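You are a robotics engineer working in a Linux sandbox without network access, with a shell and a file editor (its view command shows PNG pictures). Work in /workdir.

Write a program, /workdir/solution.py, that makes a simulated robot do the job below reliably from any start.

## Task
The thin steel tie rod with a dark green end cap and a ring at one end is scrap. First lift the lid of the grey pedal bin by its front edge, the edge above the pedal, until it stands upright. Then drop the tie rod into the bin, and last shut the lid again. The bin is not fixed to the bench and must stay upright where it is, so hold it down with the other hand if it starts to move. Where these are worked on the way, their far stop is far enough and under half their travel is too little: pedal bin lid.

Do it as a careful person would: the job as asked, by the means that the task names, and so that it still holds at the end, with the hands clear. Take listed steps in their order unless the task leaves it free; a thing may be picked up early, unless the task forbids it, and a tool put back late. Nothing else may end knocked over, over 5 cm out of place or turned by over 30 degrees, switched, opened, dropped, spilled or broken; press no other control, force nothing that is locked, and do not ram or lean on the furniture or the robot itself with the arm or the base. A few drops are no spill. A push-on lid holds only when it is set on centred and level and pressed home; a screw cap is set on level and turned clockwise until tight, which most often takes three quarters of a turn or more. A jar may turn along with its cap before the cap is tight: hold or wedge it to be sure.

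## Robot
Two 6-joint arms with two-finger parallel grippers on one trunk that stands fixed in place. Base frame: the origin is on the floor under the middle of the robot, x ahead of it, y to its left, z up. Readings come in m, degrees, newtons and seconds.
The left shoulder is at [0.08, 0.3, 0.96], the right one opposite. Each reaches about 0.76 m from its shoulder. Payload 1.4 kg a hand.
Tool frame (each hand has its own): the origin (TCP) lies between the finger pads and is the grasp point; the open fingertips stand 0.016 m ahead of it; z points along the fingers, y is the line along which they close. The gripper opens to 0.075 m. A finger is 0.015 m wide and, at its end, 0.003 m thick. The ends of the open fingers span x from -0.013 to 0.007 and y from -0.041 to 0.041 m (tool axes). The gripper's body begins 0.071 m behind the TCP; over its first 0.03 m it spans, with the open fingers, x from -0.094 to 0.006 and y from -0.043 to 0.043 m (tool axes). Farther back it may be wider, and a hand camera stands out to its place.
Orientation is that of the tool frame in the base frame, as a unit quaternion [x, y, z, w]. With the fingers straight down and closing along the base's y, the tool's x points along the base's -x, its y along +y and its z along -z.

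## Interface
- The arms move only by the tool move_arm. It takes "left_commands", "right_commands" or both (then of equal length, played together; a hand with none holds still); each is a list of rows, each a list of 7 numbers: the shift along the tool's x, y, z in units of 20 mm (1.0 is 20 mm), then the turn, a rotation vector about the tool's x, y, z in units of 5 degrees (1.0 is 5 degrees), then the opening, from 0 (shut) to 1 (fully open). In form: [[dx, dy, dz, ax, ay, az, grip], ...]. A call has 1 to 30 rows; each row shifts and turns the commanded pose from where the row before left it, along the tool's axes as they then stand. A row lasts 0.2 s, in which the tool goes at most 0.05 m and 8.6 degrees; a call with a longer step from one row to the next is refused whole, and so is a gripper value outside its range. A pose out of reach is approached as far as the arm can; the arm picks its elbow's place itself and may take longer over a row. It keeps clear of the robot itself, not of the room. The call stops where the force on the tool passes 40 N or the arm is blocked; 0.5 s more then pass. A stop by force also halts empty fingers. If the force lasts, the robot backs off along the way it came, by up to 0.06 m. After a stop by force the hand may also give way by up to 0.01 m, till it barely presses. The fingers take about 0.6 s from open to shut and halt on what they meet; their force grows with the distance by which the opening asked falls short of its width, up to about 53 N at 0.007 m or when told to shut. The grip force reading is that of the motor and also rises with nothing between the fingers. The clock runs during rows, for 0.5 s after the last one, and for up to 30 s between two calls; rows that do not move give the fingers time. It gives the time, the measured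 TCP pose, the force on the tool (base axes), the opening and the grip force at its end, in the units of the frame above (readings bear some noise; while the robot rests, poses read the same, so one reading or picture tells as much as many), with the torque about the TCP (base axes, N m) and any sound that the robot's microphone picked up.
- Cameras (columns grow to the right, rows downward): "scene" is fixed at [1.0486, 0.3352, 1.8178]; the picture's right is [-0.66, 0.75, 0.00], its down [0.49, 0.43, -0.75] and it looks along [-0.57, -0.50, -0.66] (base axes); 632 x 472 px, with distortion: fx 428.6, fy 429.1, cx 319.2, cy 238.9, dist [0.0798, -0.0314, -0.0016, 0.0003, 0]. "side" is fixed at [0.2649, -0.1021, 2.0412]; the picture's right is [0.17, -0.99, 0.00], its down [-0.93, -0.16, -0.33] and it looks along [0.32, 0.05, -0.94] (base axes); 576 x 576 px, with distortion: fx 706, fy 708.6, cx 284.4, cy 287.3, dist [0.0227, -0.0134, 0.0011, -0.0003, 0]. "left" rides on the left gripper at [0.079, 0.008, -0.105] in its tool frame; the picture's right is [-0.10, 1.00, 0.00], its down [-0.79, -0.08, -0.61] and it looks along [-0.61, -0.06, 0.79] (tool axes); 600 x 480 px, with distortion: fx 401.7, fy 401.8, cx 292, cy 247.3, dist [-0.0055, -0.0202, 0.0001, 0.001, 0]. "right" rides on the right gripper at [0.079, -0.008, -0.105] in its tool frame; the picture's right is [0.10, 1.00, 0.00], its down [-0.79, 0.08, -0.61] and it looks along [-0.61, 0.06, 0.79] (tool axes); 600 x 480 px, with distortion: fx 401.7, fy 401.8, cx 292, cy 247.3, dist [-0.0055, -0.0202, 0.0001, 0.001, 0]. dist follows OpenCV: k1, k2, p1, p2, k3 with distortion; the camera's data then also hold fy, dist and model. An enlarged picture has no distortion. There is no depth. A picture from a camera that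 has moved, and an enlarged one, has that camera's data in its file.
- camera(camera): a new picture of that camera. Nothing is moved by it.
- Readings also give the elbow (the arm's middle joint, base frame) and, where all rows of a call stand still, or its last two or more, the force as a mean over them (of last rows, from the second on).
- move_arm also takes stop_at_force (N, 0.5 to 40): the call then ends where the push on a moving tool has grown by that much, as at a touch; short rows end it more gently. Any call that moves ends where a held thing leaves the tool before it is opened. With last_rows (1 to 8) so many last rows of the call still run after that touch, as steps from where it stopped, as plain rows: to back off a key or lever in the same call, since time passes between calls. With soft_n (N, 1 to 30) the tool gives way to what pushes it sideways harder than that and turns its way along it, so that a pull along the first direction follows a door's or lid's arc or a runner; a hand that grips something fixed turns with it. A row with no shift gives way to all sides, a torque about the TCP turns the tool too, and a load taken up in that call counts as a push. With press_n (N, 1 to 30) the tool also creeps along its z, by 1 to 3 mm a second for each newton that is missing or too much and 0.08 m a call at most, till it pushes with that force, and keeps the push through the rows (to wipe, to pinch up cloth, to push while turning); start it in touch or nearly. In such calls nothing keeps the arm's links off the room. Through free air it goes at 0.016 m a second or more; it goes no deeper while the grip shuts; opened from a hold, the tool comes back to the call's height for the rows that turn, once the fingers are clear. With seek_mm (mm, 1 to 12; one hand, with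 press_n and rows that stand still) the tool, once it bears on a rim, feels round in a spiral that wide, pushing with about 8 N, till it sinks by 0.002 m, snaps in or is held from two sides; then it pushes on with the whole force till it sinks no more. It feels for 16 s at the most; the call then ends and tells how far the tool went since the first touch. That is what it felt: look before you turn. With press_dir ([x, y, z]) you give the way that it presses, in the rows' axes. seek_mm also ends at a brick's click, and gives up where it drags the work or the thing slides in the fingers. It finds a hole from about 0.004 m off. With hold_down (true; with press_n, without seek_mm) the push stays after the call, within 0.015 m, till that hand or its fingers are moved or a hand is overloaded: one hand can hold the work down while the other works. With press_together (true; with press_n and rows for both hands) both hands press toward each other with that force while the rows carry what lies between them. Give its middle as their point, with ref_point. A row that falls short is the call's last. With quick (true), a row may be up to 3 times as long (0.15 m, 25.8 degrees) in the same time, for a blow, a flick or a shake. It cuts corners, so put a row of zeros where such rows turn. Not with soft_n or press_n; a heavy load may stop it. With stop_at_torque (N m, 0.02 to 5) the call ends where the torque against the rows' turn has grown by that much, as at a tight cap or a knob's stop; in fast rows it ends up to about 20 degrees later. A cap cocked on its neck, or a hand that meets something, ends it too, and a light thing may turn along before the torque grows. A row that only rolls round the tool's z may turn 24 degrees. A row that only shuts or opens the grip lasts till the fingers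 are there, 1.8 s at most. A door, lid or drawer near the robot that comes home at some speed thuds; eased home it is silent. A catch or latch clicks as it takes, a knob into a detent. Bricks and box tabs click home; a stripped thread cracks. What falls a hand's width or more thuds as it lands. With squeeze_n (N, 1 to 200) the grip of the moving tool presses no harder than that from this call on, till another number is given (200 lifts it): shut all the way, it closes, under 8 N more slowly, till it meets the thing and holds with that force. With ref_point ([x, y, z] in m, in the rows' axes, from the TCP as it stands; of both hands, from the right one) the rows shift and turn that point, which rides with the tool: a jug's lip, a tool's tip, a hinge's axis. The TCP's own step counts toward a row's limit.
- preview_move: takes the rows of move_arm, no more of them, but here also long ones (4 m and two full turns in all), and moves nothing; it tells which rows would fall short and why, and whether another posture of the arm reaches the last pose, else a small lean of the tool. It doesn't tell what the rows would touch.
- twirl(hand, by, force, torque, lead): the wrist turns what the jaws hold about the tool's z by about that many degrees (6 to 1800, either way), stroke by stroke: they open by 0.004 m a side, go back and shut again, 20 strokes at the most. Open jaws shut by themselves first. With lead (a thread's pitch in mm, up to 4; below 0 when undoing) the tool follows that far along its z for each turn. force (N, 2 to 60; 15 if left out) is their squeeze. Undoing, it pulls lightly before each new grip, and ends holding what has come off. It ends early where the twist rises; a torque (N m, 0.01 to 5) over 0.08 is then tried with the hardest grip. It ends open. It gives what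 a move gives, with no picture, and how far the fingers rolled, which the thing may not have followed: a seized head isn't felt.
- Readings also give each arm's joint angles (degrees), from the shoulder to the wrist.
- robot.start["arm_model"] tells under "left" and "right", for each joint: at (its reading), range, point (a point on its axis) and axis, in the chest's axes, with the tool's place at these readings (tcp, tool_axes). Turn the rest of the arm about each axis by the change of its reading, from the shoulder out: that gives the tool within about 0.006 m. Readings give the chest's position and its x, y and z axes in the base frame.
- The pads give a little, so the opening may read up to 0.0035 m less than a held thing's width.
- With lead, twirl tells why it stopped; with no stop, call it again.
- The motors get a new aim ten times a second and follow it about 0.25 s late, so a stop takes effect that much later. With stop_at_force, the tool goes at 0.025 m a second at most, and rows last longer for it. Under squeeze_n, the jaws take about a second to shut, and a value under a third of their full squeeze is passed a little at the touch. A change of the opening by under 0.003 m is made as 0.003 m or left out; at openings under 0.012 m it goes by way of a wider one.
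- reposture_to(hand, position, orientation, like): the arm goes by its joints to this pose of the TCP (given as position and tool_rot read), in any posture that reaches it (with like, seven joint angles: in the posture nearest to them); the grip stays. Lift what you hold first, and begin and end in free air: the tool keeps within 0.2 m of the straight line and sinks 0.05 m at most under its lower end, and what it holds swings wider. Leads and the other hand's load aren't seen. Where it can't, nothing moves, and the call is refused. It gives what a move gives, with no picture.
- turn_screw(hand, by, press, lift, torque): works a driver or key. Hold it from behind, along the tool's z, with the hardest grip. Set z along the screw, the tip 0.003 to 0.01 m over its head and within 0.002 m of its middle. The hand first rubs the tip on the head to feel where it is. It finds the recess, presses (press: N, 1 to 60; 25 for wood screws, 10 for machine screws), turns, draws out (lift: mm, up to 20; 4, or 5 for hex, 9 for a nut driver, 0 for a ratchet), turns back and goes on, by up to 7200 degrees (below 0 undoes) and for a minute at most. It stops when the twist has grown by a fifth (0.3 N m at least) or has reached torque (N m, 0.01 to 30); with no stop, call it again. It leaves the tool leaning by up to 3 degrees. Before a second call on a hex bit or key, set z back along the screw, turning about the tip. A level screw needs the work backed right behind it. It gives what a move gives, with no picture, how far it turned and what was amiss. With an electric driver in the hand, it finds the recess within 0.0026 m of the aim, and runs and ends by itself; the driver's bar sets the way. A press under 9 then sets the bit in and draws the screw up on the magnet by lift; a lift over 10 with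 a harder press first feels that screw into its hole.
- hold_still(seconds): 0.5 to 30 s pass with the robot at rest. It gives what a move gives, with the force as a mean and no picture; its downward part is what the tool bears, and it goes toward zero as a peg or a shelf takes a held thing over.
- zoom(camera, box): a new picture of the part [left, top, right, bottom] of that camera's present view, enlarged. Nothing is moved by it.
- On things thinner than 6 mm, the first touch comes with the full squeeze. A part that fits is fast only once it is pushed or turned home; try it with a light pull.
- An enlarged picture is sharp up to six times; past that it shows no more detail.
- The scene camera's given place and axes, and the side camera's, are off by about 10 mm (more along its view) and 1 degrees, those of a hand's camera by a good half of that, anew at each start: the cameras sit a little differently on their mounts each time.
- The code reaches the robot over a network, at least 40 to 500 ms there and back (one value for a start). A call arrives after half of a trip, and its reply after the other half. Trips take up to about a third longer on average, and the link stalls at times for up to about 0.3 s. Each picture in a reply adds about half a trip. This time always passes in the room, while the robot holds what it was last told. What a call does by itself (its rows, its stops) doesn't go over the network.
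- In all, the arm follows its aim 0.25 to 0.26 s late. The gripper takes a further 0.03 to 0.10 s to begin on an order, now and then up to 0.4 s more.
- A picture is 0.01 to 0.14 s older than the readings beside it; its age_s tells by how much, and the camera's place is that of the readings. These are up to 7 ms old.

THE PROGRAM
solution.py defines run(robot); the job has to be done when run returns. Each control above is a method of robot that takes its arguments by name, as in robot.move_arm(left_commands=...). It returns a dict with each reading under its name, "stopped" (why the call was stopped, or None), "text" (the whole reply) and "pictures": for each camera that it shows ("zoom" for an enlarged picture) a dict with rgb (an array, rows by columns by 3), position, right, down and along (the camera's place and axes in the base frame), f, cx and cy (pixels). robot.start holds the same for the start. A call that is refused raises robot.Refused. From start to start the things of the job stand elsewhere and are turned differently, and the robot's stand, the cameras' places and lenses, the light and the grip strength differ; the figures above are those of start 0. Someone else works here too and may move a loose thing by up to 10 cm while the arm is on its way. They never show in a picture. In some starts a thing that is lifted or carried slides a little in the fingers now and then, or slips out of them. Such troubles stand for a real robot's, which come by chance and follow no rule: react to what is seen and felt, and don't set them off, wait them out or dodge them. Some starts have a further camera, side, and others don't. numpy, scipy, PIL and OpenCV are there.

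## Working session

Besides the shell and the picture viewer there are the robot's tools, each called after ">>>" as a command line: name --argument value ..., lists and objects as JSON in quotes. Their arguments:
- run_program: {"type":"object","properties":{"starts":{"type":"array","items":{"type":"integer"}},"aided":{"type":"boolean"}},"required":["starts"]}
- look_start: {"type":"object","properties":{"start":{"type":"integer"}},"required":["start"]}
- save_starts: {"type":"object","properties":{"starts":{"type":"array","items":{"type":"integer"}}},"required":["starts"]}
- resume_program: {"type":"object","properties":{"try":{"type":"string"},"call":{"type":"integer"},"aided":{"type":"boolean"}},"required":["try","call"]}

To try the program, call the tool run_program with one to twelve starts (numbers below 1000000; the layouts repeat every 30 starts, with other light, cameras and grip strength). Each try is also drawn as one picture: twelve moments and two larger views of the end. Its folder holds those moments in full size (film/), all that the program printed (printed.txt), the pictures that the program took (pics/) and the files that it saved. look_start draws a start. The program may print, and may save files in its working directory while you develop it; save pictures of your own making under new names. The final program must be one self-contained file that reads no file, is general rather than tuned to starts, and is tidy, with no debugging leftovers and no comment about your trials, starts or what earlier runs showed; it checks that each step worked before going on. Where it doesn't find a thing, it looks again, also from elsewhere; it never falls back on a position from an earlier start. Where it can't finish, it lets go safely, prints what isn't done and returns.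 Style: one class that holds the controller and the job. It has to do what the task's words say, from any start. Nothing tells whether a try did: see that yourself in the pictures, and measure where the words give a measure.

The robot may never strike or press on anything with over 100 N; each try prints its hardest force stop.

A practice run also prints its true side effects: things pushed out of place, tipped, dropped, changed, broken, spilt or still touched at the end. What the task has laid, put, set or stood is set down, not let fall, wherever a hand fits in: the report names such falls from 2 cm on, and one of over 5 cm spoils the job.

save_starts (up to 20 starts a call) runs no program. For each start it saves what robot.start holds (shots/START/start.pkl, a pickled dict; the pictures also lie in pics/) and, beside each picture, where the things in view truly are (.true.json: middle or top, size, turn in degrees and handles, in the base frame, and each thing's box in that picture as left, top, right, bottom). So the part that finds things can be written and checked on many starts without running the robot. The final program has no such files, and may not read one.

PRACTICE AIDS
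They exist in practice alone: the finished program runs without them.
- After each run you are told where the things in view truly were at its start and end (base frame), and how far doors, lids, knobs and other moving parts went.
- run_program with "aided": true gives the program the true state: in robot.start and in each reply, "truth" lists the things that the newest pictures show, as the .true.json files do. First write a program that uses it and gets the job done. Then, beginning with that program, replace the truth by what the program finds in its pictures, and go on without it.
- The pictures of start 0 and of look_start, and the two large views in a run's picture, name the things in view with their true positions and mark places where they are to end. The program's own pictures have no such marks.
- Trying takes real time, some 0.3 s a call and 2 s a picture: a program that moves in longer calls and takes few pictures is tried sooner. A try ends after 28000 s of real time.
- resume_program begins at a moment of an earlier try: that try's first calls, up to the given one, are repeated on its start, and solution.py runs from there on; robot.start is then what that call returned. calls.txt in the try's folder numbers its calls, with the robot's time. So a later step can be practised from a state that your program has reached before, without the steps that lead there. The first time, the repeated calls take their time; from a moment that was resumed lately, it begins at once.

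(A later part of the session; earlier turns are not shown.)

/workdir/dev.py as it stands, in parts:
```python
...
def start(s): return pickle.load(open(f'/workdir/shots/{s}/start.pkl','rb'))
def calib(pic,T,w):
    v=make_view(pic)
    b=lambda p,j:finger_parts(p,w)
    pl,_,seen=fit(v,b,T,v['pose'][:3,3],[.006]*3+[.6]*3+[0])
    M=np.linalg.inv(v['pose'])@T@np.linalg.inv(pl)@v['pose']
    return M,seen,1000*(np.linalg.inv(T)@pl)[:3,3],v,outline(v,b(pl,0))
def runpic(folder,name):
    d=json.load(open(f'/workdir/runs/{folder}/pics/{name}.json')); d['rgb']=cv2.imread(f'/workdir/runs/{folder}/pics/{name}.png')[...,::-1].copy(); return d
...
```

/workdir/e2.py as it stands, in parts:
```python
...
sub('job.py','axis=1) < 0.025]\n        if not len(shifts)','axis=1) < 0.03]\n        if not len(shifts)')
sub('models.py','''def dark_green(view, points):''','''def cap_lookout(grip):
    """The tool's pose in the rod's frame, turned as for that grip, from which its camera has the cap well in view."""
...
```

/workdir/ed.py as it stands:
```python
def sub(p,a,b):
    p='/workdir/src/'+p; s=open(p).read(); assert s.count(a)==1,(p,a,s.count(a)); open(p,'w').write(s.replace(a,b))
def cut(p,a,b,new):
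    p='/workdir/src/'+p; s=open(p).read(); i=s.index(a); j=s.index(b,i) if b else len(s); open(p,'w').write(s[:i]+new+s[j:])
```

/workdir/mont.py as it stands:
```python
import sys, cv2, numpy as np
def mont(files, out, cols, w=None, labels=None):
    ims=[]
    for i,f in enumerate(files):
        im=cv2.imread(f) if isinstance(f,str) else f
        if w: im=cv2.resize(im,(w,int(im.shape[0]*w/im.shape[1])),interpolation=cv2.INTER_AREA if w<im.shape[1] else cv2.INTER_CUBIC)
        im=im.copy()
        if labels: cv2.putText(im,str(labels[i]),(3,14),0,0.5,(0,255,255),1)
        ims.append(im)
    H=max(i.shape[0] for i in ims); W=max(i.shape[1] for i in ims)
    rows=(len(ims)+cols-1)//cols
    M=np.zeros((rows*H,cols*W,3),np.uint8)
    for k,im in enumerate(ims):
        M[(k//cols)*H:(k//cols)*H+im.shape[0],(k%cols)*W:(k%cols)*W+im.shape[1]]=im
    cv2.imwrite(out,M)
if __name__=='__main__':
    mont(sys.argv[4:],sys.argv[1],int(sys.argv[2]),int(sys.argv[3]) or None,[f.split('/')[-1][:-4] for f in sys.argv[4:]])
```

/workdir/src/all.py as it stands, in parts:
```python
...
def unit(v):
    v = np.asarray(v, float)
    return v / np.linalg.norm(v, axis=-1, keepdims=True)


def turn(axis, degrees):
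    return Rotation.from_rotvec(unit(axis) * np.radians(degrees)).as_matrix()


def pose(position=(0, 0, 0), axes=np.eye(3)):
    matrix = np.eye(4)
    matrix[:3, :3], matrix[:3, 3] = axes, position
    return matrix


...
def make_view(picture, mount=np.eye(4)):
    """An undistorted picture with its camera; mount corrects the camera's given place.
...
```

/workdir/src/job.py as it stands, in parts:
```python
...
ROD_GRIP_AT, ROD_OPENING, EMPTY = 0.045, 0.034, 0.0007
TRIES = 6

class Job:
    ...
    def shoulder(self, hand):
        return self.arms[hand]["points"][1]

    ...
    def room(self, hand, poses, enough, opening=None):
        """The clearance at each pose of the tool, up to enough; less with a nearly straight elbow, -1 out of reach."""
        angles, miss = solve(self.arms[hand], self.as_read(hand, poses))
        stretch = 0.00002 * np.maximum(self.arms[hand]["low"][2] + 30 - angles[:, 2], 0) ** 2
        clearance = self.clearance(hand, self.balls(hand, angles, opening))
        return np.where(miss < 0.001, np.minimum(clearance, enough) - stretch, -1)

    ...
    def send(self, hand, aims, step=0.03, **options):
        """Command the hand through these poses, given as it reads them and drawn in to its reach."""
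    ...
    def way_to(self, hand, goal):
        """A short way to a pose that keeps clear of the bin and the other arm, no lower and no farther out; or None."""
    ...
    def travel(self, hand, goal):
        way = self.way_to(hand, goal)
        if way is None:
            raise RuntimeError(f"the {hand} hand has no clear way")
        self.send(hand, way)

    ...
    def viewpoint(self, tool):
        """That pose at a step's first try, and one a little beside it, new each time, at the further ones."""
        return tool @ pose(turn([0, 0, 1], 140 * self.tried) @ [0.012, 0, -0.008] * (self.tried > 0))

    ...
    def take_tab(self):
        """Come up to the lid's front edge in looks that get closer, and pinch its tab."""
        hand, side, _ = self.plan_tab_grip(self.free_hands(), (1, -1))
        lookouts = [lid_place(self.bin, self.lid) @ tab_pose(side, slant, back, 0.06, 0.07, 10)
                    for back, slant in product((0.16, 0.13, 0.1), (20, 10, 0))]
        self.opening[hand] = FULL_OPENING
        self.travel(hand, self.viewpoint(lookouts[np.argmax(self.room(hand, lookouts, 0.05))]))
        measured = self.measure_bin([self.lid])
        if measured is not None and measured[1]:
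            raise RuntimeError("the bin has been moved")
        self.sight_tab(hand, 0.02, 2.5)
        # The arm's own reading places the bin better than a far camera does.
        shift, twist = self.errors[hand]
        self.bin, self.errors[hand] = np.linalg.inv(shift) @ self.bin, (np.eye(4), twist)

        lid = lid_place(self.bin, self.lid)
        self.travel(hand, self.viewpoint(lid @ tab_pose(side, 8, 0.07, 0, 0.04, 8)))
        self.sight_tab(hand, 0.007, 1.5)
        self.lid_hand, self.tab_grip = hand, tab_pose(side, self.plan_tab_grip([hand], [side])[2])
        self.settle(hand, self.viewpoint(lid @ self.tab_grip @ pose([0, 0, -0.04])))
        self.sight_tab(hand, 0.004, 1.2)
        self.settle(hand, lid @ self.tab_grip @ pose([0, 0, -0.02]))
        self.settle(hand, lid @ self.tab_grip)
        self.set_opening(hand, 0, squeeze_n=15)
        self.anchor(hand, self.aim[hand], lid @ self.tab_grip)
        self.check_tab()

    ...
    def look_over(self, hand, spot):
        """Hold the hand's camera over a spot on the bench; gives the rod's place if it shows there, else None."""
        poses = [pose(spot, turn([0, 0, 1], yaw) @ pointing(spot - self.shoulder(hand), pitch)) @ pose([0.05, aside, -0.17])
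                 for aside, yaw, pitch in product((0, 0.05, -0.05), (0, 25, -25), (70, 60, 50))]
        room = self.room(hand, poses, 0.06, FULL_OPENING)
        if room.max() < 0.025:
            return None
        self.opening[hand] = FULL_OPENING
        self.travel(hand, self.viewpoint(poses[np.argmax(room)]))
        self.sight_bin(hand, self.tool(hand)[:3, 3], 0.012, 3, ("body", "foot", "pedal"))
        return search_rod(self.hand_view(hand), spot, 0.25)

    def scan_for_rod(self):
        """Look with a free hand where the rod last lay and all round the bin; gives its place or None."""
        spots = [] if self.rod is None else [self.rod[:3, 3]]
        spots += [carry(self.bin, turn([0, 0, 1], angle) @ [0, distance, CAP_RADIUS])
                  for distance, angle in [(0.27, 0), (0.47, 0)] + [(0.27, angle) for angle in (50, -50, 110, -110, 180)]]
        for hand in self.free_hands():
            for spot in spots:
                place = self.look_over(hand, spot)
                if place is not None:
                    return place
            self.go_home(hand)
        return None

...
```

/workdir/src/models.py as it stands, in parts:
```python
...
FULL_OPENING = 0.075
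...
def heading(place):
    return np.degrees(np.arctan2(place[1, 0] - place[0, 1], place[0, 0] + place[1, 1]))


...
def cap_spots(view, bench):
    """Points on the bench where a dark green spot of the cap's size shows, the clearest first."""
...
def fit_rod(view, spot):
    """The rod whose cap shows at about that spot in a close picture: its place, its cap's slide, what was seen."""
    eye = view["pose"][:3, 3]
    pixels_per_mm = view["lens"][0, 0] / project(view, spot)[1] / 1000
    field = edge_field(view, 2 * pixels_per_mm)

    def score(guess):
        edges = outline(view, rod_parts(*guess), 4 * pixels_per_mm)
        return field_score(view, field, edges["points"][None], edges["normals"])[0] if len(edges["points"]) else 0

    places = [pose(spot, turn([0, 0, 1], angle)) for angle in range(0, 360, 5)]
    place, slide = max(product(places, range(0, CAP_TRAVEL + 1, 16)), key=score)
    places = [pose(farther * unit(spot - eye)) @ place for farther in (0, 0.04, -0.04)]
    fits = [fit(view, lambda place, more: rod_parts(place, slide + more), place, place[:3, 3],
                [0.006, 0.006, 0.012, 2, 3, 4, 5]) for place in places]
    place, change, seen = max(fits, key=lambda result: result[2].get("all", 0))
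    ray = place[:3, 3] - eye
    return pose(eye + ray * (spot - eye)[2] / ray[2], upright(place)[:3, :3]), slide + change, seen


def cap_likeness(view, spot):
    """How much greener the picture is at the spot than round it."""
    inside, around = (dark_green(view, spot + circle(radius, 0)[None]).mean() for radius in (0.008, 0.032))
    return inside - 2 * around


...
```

```bash
cd /workdir && for s in 31 32; do echo == $s; sed -n '/lost rod/,$p' runs/016_start$s/log.txt | grep -E "look_over|spot_rod|scan_for|travel" | sed -e 's/cpu [0-9.]* //; s/| tool.*\] q/q/' | cut -c1-170 | head -14; done; ls runs/016_start32/pics | grep png | sed -n 20,42p | tr '\n' ' '; echo; ls runs/016_start31/pics | grep png | sed -n 20,42p | tr '\n' ' '
```

```text
== 31
  90.8   spot_rod() -> None seen all:0.57 cap:0.73 eye:0.24 ring:0.40 shaft:0.77
  95.8       travel(left,P[0.4147, 0.1412, 0.924]h-26.5) -> None q [24 17 96 46 89 -2]
  95.8     look_over(left,[0.5,0.09,0.7707]) -> None q [24 17 96 46 89 -2]
  97.8       travel(left,P[0.4574, 0.1635, 0.924]h-21.0) -> None q [19 20 92 44 89 -4]
  97.8     look_over(left,[0.5473,0.1208,0.7707]) -> None q [19 20 92 44 89 -4]
 100.7       travel(left,P[0.4485, 0.3241, 0.924]h2.6) -> None q [ -3  14 101  41  89  -2]
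 100.7     look_over(left,[0.5479,0.3208,0.7707]) -> None q [ -3  14 101  41  89  -2]
 104.3       travel(left,P[0.2775, 0.1024, 0.924]h-46.6) -> None q [ 42  -6 123  39  89  -6]
 104.3     look_over(left,[0.3401,0.02505,0.7707]) -> None q [ 42  -6 123  39  89  -6]
 109.1       travel(left,P[0.6409, 0.1323, 0.8808]h-22.3) -> None q [16 49 62 24 84 -7]
 109.1     look_over(left,[0.7538,0.02368,0.7707]) -> None q [16 49 62 24 84 -7] seen all:0.50 cap:0.30 eye:0.51 ring:0.51 shaft:0.64
 109.1       travel(left,P[0.2632, -0.1455, 0.924]h-68.5) -> !! RuntimeError the left hand has no clear way q [16 49 62 24 84 -7]
 109.1     look_over(left,[0.2924,-0.2407,0.7707]) -> !! RuntimeError the left hand has no clear way q [16 49 62 24 84 -7]
 109.1   scan_for_rod() -> !! RuntimeError the left hand has no clear way cpu 4.9
== 32
  92.3   spot_rod() -> None seen all:0.64 cap:0.41 eye:0.68 ring:0.65 shaft:0.80
  97.1       travel(left,P[0.4582, 0.1428, 0.9222]h-23.6) -> None q [21 26 84 50 89 -2]
  97.1     look_over(left,[0.546,0.096,0.7689]) -> None q [21 26 84 50 89 -2]
 100.0       travel(left,P[0.515, 0.1663, 0.9222]h-18.0) -> None q [18 34 70 51 90  0]
 100.0     look_over(left,[0.607,0.1283,0.7689]) -> None q [18 34 70 51 90  0]
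 103.0       travel(left,P[0.5121, 0.3306, 0.9222]h3.1) -> None q [-2 28 81 47 89  1]
 103.0     look_over(left,[0.6116,0.3282,0.7689]) -> None q [-2 28 81 47 89  1] seen all:0.24 cap:0.12 eye:0.16 ring:0.11 shaft:0.45
 108.5       travel(left,P[0.3264, 0.1059, 0.9222]h-39.6) -> None q [ 38   3 113  40  90   0]
 108.5     look_over(left,[0.398,0.03668,0.7689]) -> None q [ 38   3 113  40  90   0]
 108.5     look_over(left,[0.8115,0.02705,0.7689]) -> None q [ 38   3 113  40  90   0]
 114.4       travel(left,P[0.3073, -0.1359, 0.9222]h-63.4) -> None q [61 43 54 57 88 -4]
 114.4     look_over(left,[0.3449,-0.2281,0.7689]) -> None q [61 43 54 57 88 -4]
 114.4     look_over(left,[0.8522,-0.2399,0.7689]) -> None q [61 43 54 57 88 -4]
 114.4     look_over(left,[0.5944,-0.4116,0.7689]) -> None q [61 43 54 57 88 -4]
058_scene.png 059_zoom.png 060_zoom.png 062_left.png 063_left.png 066_left.png 067_left.png 069_left.png 070_left.png 073_left.png 074_left.png 077_left.png 078_left.png 082_scene.png 083_zoom.png 084_zoom.png 086_left.png 087_left.png 090_left.png 091_left.png 093_left.png 094_left.png 097_left.png 
037_left.png 038_left.png 041_left.png 056_scene.png 057_zoom.png 058_zoom.png 059_side.png 060_zoom.png 061_zoom.png 063_left.png 065_left.png 067_left.png 068_left.png 070_left.png 071_left.png 074_left.png 075_left.png 078_left.png 079_left.png 082_scene.png 083_zoom.png 084_zoom.png 085_side.png 
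```

```bash
cd /workdir && python3 mont.py /tmp/a.png 3 520 runs/016_start32/pics/{059_zoom,060_zoom,067_left}.png runs/016_start31/pics/{059_side,061_zoom,079_left}.png
```

```text
(no output)
```

View /tmp/a.png

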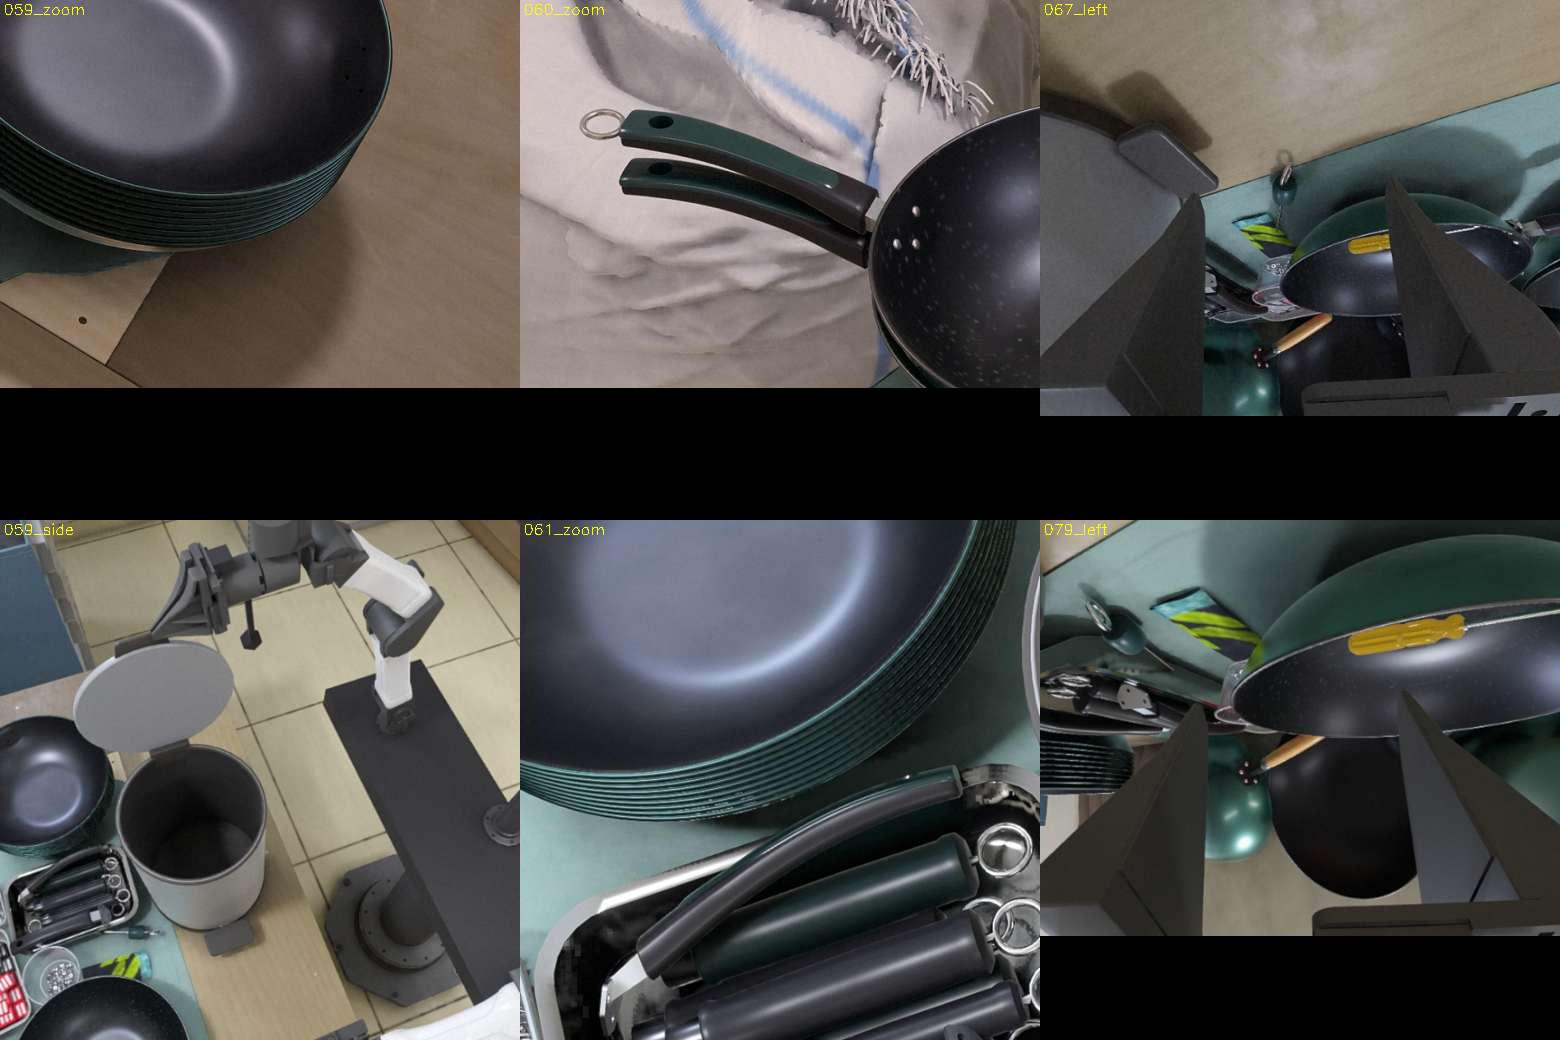

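```bash
cd /workdir && cat > e6.py <<'E'
from ed import *
sub('models.py','''    places = [pose(farther * unit(spot - eye)) @ place for farther in (0, 0.04, -0.04)]
''','''    places = [place @ pose(axes=turn([1, 0, 0], roll)) for roll in range(-75, 91, 15)]
    place, slide = max(product(places, [slide]), key=score)
    places = [pose(farther * unit(spot - eye)) @ place for farther in (0, 0.04, -0.04)]
''')
sub('job.py','''        if room.max() < 0.025:
            return None
        self.opening[hand] = FULL_OPENING
        self.travel(hand, self.viewpoint(poses[np.argmax(room)]))
''','''        self.opening[hand] = FULL_OPENING
        way = self.way_to(hand, self.viewpoint(poses[np.argmax(room)])) if room.max() > 0.025 else None
        if way is None:
            return None
        self.send(hand, way)
''')
sub('job.py','''                place = self.look_over(hand, spot)
                if place is not None:''','''                is_near = np.linalg.norm((spot - self.shoulder(hand))[:2]) < GRIP_RANGE
                place = self.look_over(hand, spot) if is_near else None
                if place is not None:''')
sub('job.py','TRIES = 6','GRIP_RANGE = 0.65\nTRIES = 6')
E
python3 e6.py && python3 t32.py | cut -c1-150 && cat > t34.py <<'E'
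from dev import *
import os,re
# false positives: every other green spot in the hand's pictures
for f,s,names in (('016_start32',32,['063_left','067_left','070_left','074_left']),('016_start31',31,['068_left','071_left','079_left']),('011_start39',39,['035_left']),('014_start60',60,None)):
    if names is None: continue
    st=start(s); T=pose(st['left_position'],Rotation.from_quat(st['left_tool_rot']).as_matrix())
    M=calib(st['pictures']['left'],T,st['left_grip_width'])[0]
    for n in names:
        v=make_view(runpic(f,n),M)
        for sp in cap_spots(v,.755):
            c=cap_likeness(v,sp)
            if c>0.2:
                pl,sl,seen=fit_rod(v,sp)
                print(f,n,sp[:2],'col %.2f %.2f'%(c,cap_likeness(v,pl[:3,3])),'h%.0f'%heading(pl),{k:round(x,2) for k,x in sorted(seen.items())})
E
python3 t34.py
```

```text
1 | [ 10. -12.] h-2 all 0.70 cap 0.81 sh 0.80 col 0.90/0.78 | [ 7. -1.] h-0 all 0.66 cap 0.67 sh 0.79 col 0.88/0.83
20 | [ 11. -15.] h-4 all 0.63 cap 0.79 sh 0.73 col 0.85/0.76 | [-0. -0.] h0 all 0.74 cap 0.84 sh 0.75 col 0.84/0.68
23 | [-10.   0.] h-1 all 0.74 cap 0.80 sh 0.79 col 0.84/0.79 | [0. 1.] h0 all 0.74 cap 0.80 sh 0.79 col 0.89/0.79
25 | [ 1. -4.] h-0 all 0.69 cap 0.83 sh 0.79 col 0.88/0.75 | [1. 2.] h0 all 0.71 cap 0.81 sh 0.77 col 0.86/0.74
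3 | [-7.  3.] h1 all 0.75 cap 0.85 sh 0.71 col 0.91/0.89 | [ 3. -2.] h-0 all 0.78 cap 0.85 sh 0.75 col 0.89/0.90
4 | [-9.  1.] h-2 all 0.76 cap 0.84 sh 0.75 col 0.84/0.85 | [2. 2.] h-0 all 0.73 cap 0.82 sh 0.76 col 0.85/0.84
31 | [ 14. -18.] h-4 all 0.73 cap 0.81 sh 0.72 col 0.87/0.88 | [ 3. -1.] h-0 all 0.77 cap 0.81 sh 0.79 col 0.92/0.85
32 | [  9. -28.] h-1 all 0.79 cap 0.82 sh 0.73 col 0.90/0.92 | [-7. -2.] h0 all 0.77 cap 0.81 sh 0.77 col 0.92/0.94
34 | [-9. -0.] h-1 all 0.68 cap 0.87 sh 0.82 col 0.92/0.81 | [2. 3.] h-0 all 0.67 cap 0.85 sh 0.80 col 0.95/0.79
35 | [  9. -10.] h4 all 0.80 cap 0.85 sh 0.77 col 0.87/0.83 | [-1.  7.] h0 all 0.75 cap 0.83 sh 0.78 col 0.89/0.84
37 | [ 21. -16.] h-1 all 0.70 cap 0.69 sh 0.67 col 0.82/0.79 | [0. 2.] h0 all 0.73 cap 0.82 sh 0.67 col 0.88/0.88
30 | [-7.  7.] h3 all 0.70 cap 0.72 sh 0.74 col 0.94/0.88 | [5. 0.] h1 all 0.70 cap 0.78 sh 0.71 col 0.89/0.85
33 | [-10.   4.] h0 all 0.71 cap 0.79 sh 0.71 col 0.92/0.72 | [ 4. -2.] h-0 all 0.73 cap 0.81 sh 0.75 col 0.92/0.72
36 | [ 25. -26.] h-1 all 0.80 cap 0.86 sh 0.78 col 0.88/0.90 | [ 4. -2.] h-0 all 0.76 cap 0.74 sh 0.83 col 0.88/0.88
38 | [-20.   6.] h-0 all 0.72 cap 0.77 sh 0.78 col 0.90/0.90 | [ 3. -1.] h0 all 0.74 cap 0.81 sh 0.73 col 0.90/0.91
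39 | [-23.  27.] h1 all 0.59 cap 0.55 sh 0.61 col 0.95/0.75 | [ 2. -0.] h-1 all 0.68 cap 0.72 sh 0.71 col 0.86/0.69
40 | [-6.  6.] h-4 all 0.74 cap 0.75 sh 0.80 col 0.91/0.88 | [ 4. -0.] h-2 all 0.78 cap 0.82 sh 0.79 col 0.90/0.88
41 | [  6. -17.] h-1 all 0.72 cap 0.73 sh 0.75 col 0.87/0.87 | [-1.  8.] h0 all 0.76 cap 0.84 sh 0.72 col 0.88/0.85
42 | [ 32. -24.] h-4 all 0.74 cap 0.83 sh 0.83 col 0.89/0.91 | [ 4. -2.] h0 all 0.73 cap 0.76 sh 0.79 col 0.89/0.86
016_start32 063_left [ 0.806 -0.052] col 0.37 0.36 h100 {'all': 0.41, 'cap': 0.43, 'eye': 0.53, 'ring': 0.44, 'shaft': 0.31}
016_start32 063_left [ 0.802 -0.15 ] col 0.21 0.07 h-115 {'all': 0.43, 'cap': 0.23, 'eye': 0.83, 'ring': 0.72, 'shaft': 0.25}
016_start32 067_left [ 0.862 -0.142] col 0.41 0.38 h180 {'all': 0.54, 'cap': 0.14, 'eye': 0.96, 'ring': 0.84, 'shaft': 0.64}
016_start32 067_left [0.82  0.334] col 0.34 0.38 h-10 {'all': 0.24, 'cap': 0.13, 'eye': 0.24, 'ring': 0.31, 'shaft': 0.29}
016_start32 067_left [ 0.8   -0.044] col 0.28 0.20 h-170 {'all': 0.59, 'cap': 0.41, 'eye': 0.9, 'ring': 0.87, 'shaft': 0.49}
016_start32 067_left [0.924 0.356] col 0.41 0.29 h125 {'all': 0.49, 'cap': 0.27, 'eye': 0.81, 'ring': 0.88, 'shaft': 0.26}
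016_start32 070_left [0.816 0.422] col 0.42 0.09 h95 {'all': 0.33, 'cap': 0.59, 'eye': 0.32, 'ring': 0.42, 'shaft': 0.09}
016_start32 070_left [0.94  0.614] col 0.28 0.19 h-5 {'all': 0.41, 'cap': 0.33, 'eye': 0.62, 'ring': 0.55, 'shaft': 0.24}
016_start32 070_left [0.798 0.492] col 0.37 0.35 h49 {'all': 0.36, 'cap': 0.22, 'eye': 0.38, 'ring': 0.55, 'shaft': 0.32}
016_start32 070_left [0.854 0.536] col 0.24 0.09 h-86 {'all': 0.21, 'cap': 0.23, 'eye': 0.23, 'ring': 0.18, 'shaft': 0.19}
016_start32 074_left [0.72  0.156] col 0.22 0.24 h80 {'all': 0.41, 'cap': 0.23, 'eye': 0.53, 'ring': 0.4, 'shaft': 0.46}
016_start31 068_left [ 0.752 -0.122] col 0.46 0.46 h-126 {'all': 0.49, 'cap': 0.56, 'eye': 0.59, 'ring': 0.53, 'shaft': 0.36}
016_start31 068_left [ 0.886 -0.014] col 0.39 0.38 h-90 {'all': 0.72, 'cap': 0.33, 'eye': 0.9, 'ring': 0.92, 'shaft': 0.81}
016_start31 068_left [ 0.972 -0.23 ] col 0.24 -0.13 h-5 {'all': 0.68, 'cap': 0.44, 'eye': 0.87, 'ring': 0.89, 'shaft': 0.69}
016_start31 071_left [ 0.87  -0.036] col 0.42 0.38 h-0 {'all': 0.57, 'cap': 0.36, 'eye': 0.8, 'ring': 0.84, 'shaft': 0.42}
016_start31 079_left [ 0.724 -0.088] col 0.36 0.34 h50 {'all': 0.46, 'cap': 0.45, 'eye': 0.57, 'ring': 0.34, 'shaft': 0.48}
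016_start31 079_left [ 0.872 -0.018] col 0.40 0.41 h-89 {'all': 0.7, 'cap': 0.38, 'eye': 0.83, 'ring': 0.9, 'shaft': 0.77}
016_start31 079_left [0.884 0.236] col 0.40 0.20 h87 {'all': 0.67, 'cap': 0.37, 'eye': 0.88, 'ring': 0.84, 'shaft': 0.7}
016_start31 079_left [ 0.964 -0.258] col 0.51 0.53 h-175 {'all': 0.57, 'cap': 0.24, 'eye': 0.74, 'ring': 0.8, 'shaft': 0.68}
016_start31 079_left [0.936 0.244] col 0.24 0.33 h100 {'all': 0.55, 'cap': 0.19, 'eye': 0.76, 'ring': 0.78, 'shaft': 0.61}
011_start39 035_left [0.776 0.032] col 0.66 0.68 h31 {'all': 0.61, 'cap': 0.4, 'eye': 0.9, 'ring': 0.86, 'shaft': 0.49}
011_start39 035_left [0.52  0.068] col 0.91 0.69 h1 {'all': 0.66, 'cap': 0.82, 'eye': 0.56, 'ring': 0.6, 'shaft': 0.62}
011_start39 035_left [0.804 0.192] col 0.41 0.28 h24 {'all': 0.43, 'cap': 0.31, 'eye': 0.57, 'ring': 0.64, 'shaft': 0.26}
011_start39 035_left [0.736 0.136] col 0.23 0.27 h14 {'all': 0.45, 'cap': 0.42, 'eye': 0.57, 'ring': 0.59, 'shaft': 0.24}
011_start39 035_left [ 0.878 -0.228] col 0.23 0.09 h-111 {'all': 0.66, 'cap': 0.46, 'eye': 0.92, 'ring': 0.87, 'shaft': 0.6}
```

```bash
cd /workdir && ls && wc -l src/*.py && cat src/head.py src/vision.py
```

```text
body.py
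build.py
data
dev.py
e1.py
e2.py
e3.py
e4.py
e5.py
e6.py
ed.py
faults.py
fb.py
kin.py
lib.py
log.py
mont.py
opt_noside.py
pics
roditems.pkl
rodrows.pkl
runs
scen.py
shape.pkl
shape.py
shape2.py
shots
show.py
solution.py
src
src_old
start0
summ.py
t1.py
t10.py
t11.py
t12.py
t13.py
t14.py
t15.py
t16.py
t17.py
t18.py
t19.py
t2.py
t20.py
t21.py
t22.py
t23.py
t24.py
t25.py
t26.py
t27.py
t28.py
t29.py
t3.py
t30.py
t31.py
t32.py
t33.py
t34.py
t4.py
t5.py
t6.py
t7.py
t8.py
t9.py
  1154 src/all.py
   109 src/arm.py
    15 src/head.py
   602 src/job.py
   182 src/models.py
   243 src/vision.py
  2305 total
"""Lift the pedal bin's lid by its front edge, drop the tie rod into the bin and shut the lid again.

Things are found by fitting models of their shapes to the edges in the pictures: roughly with the fixed cameras,
then closely with the camera of the hand that takes them. Poses are 4 x 4 matrices, in metres; angles are in degrees.
"""
from itertools import product

import cv2
import numpy as np
from scipy.sparse.csgraph import dijkstra
from scipy.spatial import ConvexHull
from scipy.spatial.distance import cdist
from scipy.spatial.transform import Rotation

HANDS = ("left", "right")
def unit(v):
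    v = np.asarray(v, float)
    return v / np.linalg.norm(v, axis=-1, keepdims=True)


def turn(axis, degrees):
    return Rotation.from_rotvec(unit(axis) * np.radians(degrees)).as_matrix()


def pose(position=(0, 0, 0), axes=np.eye(3)):
    matrix = np.eye(4)
    matrix[:3, :3], matrix[:3, 3] = axes, position
    return matrix


def carry(matrix, points):
    return np.asarray(points, float) @ matrix[:3, :3].T + matrix[:3, 3]


def circle(radius, height, count=96):
    a = np.linspace(0, 2 * np.pi, count + 1)
    return np.c_[radius * np.cos(a), radius * np.sin(a), np.full(count + 1, height)]


def convex(points):
    """A convex solid: its corners and the planes of its faces."""
    points = np.asarray(points, float)
    hull = ConvexHull(points)
    return points[hull.vertices], np.unique(hull.equations.round(5), axis=0)


def lathed(profile, count=72):
    return convex(np.vstack([circle(r, z, count) for r, z in profile]))


def slab(half_width, y0, y1, z0, z1, corner):
    return convex(np.vstack([circle(corner, z, 16) + [x, y, 0] for z in (z0, z1)
                             for x in (corner - half_width, half_width - corner) for y in (y0 + corner, y1 - corner)]))


def make_view(picture, mount=np.eye(4)):
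    """An undistorted picture with its camera; mount corrects the camera's given place.

    Its masks (solids with their places) and balls (x, y, z, radius) stand for things that hide others."""
    rgb = np.ascontiguousarray(picture["rgb"])
    lens = np.array([[picture["f"], 0, picture["cx"]], [0, picture.get("fy", picture["f"]), picture["cy"]], [0, 0, 1]])
    if picture.get("dist") is not None:
        size = rgb.shape[1::-1]
        maps = cv2.initUndistortRectifyMap(lens, np.asarray(picture["dist"], float), None, lens, size, cv2.CV_32FC1)
        rgb = cv2.remap(rgb, *maps, cv2.INTER_LINEAR, borderMode=cv2.BORDER_REPLICATE)
    axes = Rotation.from_matrix(np.c_[picture["right"], picture["down"], picture["along"]]).as_matrix()
    tone = np.log(cv2.GaussianBlur(rgb.astype(np.float32), (0, 0), 0.8) + 25)
    return {"rgb": rgb, "tone": tone, "lens": lens, "pose": pose(picture["position"], axes) @ mount,
            "masks": [], "balls": np.zeros((0, 4))}


def project(view, points):
    local = (np.asarray(points, float) - view["pose"][:3, 3]) @ view["pose"][:3, :3]
    depth = local[..., 2]
    return (local @ view["lens"].T)[..., :2] / np.maximum(depth, 1e-3)[..., None], depth


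def within(view, pixels, margin=3):
    height, width = view["rgb"].shape[:2]
    return np.all((pixels >= margin) & (pixels <= [width - 1 - margin, height - 1 - margin]), axis=-1)


def sample(image, pixels):
    pixels = np.asarray(pixels, np.float32)
    return cv2.remap(image, pixels[..., 0], pixels[..., 1], cv2.INTER_LINEAR, borderMode=cv2.BORDER_REPLICATE)


def hidden(points, eye, solid, place):
    """Which points the solid hides from the eye."""
    inverse = np.linalg.inv(place)
    start = carry(inverse, points)
    way = carry(inverse, eye) - start
    planes = solid[1]
    height = start @ planes[:, :3].T + planes[:, 3] + 0.0007
    slope = way @ planes[:, :3].T
    cross = -height / np.where(np.abs(slope) < 1e-9, 1e-9, slope)
    enter = np.where(slope < 0, cross, 0).max(axis=1)
    leave = np.where(slope >= 0, cross, 1).min(axis=1)
    return np.maximum(enter, 0) < np.minimum(leave, 1)


def behind_balls(points, eye, balls):
    """Which points the balls hide from the eye."""
    centres = balls[:, :3] - eye
    along = unit(points - eye) @ centres.T
    nearer = along < np.linalg.norm(points - eye, axis=1)[:, None]
    return (nearer & ((centres ** 2).sum(axis=1) - along ** 2 < balls[:, 3] ** 2)).any(axis=1)


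def outline(view, parts, spacing=4.0):
    """Points along the visible edges of the parts, with their normals in the picture.

    A part is (name, shape, place). Its shape is a convex solid, which gives its silhouette, or a line of points."""
    found = []
    for index, (_, shape, place) in enumerate(parts):
        is_solid = isinstance(shape, tuple)
        points = carry(place, shape[0] if is_solid else shape)
        pixels, depth = project(view, points)
        if is_solid:
            ahead = np.flatnonzero(depth > 0.01)
            if len(ahead) < 3:
                continue
            order = ahead[cv2.convexHull(pixels[ahead].astype(np.float32), returnPoints=False).ravel()]
            order = np.r_[order, order[0]]
            points, pixels, depth = points[order], pixels[order], depth[order]
        steps = np.diff(pixels, axis=0)
        near = within(view, pixels, -600) & (depth > 0.01)
        lengths = np.linalg.norm(steps, axis=1) * (near[1:] | near[:-1]) * (np.minimum(depth[1:], depth[:-1]) > 0.01)
        run = np.r_[0, np.cumsum(lengths)]
        at = np.arange(spacing / 2, run[-1], spacing)
        k = np.searchsorted(run, at) - 1
        t = (at - run[k]) / lengths[k]
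        t = t * depth[k] / (t * depth[k] + (1 - t) * depth[k + 1])
        along = steps[k] / lengths[k, None]
        found.append(np.c_[points[k] + t[:, None] * (points[k + 1] - points[k]), along[:, 1], -along[:, 0],
                           np.full(len(k), index)])
    table = np.vstack(found) if found else np.zeros((0, 6))
    pixels, depth = project(view, table[:, :3])
    eye = view["pose"][:3, 3]
    table = table[within(view, pixels) & (depth > 0.02) & ~behind_balls(table[:, :3], eye, view["balls"])]
    for shape, place in [(part[1], part[2]) for part in parts if isinstance(part[1], tuple)] + view["masks"]:
        table = table[~hidden(table[:, :3], eye, shape, place)]
    return {"points": table[:, :3], "pixels": project(view, table[:, :3])[0], "normals": table[:, 3:5],
            "names": np.array([part[0] for part in parts])[table[:, 5].astype(int)]}


def edge_profiles(view, edges, reach):
    """How strong an edge there is, from 0 to 1, at each pixel step across the outline."""
    steps = np.arange(-reach - 1, reach + 2)
    normals = edges["normals"]
    across = edges["pixels"][:, None] + steps[None, :, None] * normals[:, None]
    sideways = normals[:, None, ::-1] * [1, -1]
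    tones = sum(sample(view["tone"], across + shift * sideways) for shift in (-1.5, 0, 1.5)) / 3
    change = tones[:, 2:] - tones[:, :-2]
    size = np.sqrt(change.mean(axis=2) ** 2 + 6 * change.var(axis=2))
    return size ** 2 / (size ** 2 + 0.08 ** 2), size


def match_edges(view, edges, spread):
    """For each outline point: the offset in pixels to the likeliest edge, and how much to trust it."""
    reach = int(np.ceil(2.5 * spread)) + 1
    strength, size = edge_profiles(view, edges, reach)
    peak = (size[:, 1:-1] >= size[:, :-2]) & (size[:, 1:-1] > size[:, 2:])
    steps = np.arange(1 - reach, reach)
    trust = strength[:, 1:-1] * peak * np.exp(-0.5 * (steps / spread) ** 2)
    best = (trust * size[:, 1:-1] ** 0.3).argmax(axis=1)
    rows = np.arange(len(best))
    a, b, c = (size[rows, best + i] for i in range(3))
    return steps[best] + np.clip(0.5 * (a - c) / np.minimum(a - 2 * b + c, -1e-6), -0.5, 0.5), trust[rows, best]


def edge_field(view, blur):
    """The doubled direction of the edges about each pixel, scaled by their strength."""
    light = view["tone"].mean(axis=2, keepdims=True)
    channels = np.dstack([light, 1.4 * (view["tone"] - light)])
    across, down = (cv2.Sobel(channels, cv2.CV_32F, dx, 1 - dx, ksize=1) for dx in (1, 0))
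    doubled = ((across + 1j * down) ** 2).sum(axis=2)
    doubled /= np.abs(doubled) + 0.08 ** 2
    return cv2.GaussianBlur(np.dstack([doubled.real, doubled.imag]).astype(np.float32), (0, 0), blur)


def field_score(view, field, points, normals):
    """How well each set of points lies on edges that have the given normals."""
    pixels = project(view, points)[0]
    doubled = np.c_[normals[:, 0] ** 2 - normals[:, 1] ** 2, 2 * normals[:, 0] * normals[:, 1]]
    return ((sample(field, pixels) * doubled).sum(axis=-1) * within(view, pixels)) @ np.ones(len(normals))


def nudge(place, centre, change):
    """The place after a shift and a turn about centre, given as six numbers."""
    axes = Rotation.from_rotvec(change[3:6]).as_matrix()
    return pose(centre - axes @ centre + change[:3], axes) @ place


def weights_of(edges):
    """Small parts count as much as their few points would not."""
    names, which, counts = np.unique(edges["names"], return_inverse=True, return_counts=True)
    return (counts.mean() / np.maximum(counts, 8))[which] ** 0.5


def fit(view, build, place, centre, sigmas, tries=4):
    """Fit the parts that build(place, joint) gives to the picture's edges.

    The model may shift, turn about centre and move at its joint, each by about its sigma (m and degrees; three,
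    three and one). Gives the new place, the joint's change, and the share of each part's outline that was seen."""
    sigmas = np.asarray(sigmas, float) * np.r_[1, 1, 1, np.full(4, np.pi / 180)] + 1e-6

    def edges_at(change, spacing):
        return outline(view, build(nudge(place, centre, change), np.degrees(change[6])), spacing)

    def motions(edges, change):
        """How each point moves with each of the seven numbers."""
        points, moved = edges["points"], nudge(place, centre, change)
        table = np.zeros((7,) + points.shape)
        table[:3] = np.eye(3)[:, None]
        table[3:6] = np.cross(np.eye(3)[:, None], points - centre - change[:3])
        for before, after in zip(build(moved, np.degrees(change[6])), build(moved, np.degrees(change[6] + 1e-4))):
            own = edges["names"] == before[0]
            table[6, own] = (carry(after[2] @ np.linalg.inv(before[2]), points[own]) - points[own]) / 1e-4
        return table

    def refine(change):
        for spread in (6, 4, 3, 2, 1.5, 1.5):
            edges = edges_at(change, 5)
            if len(edges["points"]) < 12:
                return -1, change, {}
            offsets, trust = match_edges(view, edges, spread)
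            shifted = project(view, edges["points"] + 1e-5 * motions(edges, change))[0]
            slopes = ((shifted - edges["pixels"]) * edges["normals"]).sum(axis=2).T / 1e-5
            base = trust * weights_of(edges) * 0.4 / spread ** 2
            weight = base
            for _ in range(4):
                step = np.linalg.solve(slopes.T @ (slopes * weight[:, None]) + np.diag(sigmas ** -2),
                                       slopes.T @ (weight * offsets) - change / sigmas ** 2)
                weight = base / (1 + ((offsets - slopes @ step) / (0.6 * spread)) ** 2) ** 2
            change = change + step
        seen = {name: float(trust[edges["names"] == name].mean()) for name in set(edges["names"].tolist())
                if (edges["names"] == name).sum() >= 3}
        seen["all"] = float(np.average(trust, weights=weights_of(edges)))
        return seen["all"] - 0.004 * ((change / sigmas) ** 2).sum(), change, seen

    first = edges_at(np.zeros(7), 8)
    guesses = [np.zeros(7)]
    if len(first["points"]) >= 12:
        random = np.random.default_rng(0)
        table = motions(first, np.zeros(7))
        changes = random.normal(size=(3000, 7)) * sigmas
        for blur, scatter in ((7, 0.35), (4, 0.15), (2.5, 0)):
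            score = field_score(view, edge_field(view, blur), first["points"] + np.tensordot(changes, table, 1),
                                first["normals"]) * blur / len(first["points"])
            changes = changes[np.argsort(0.002 * ((changes / sigmas) ** 2).sum(axis=1) - score)[:60]]
            if scatter:
                changes = np.repeat(changes, 40, axis=0) + random.normal(size=(2400, 7)) * sigmas * scatter
        while len(changes) and len(guesses) <= tries:
            guesses.append(changes[0])
            changes = changes[np.linalg.norm((changes - changes[0]) / sigmas, axis=1) > 1.2]
    _, change, seen = max((refine(guess) for guess in guesses), key=lambda result: result[0])
    return nudge(place, centre, change), np.degrees(change[6]), seen
```

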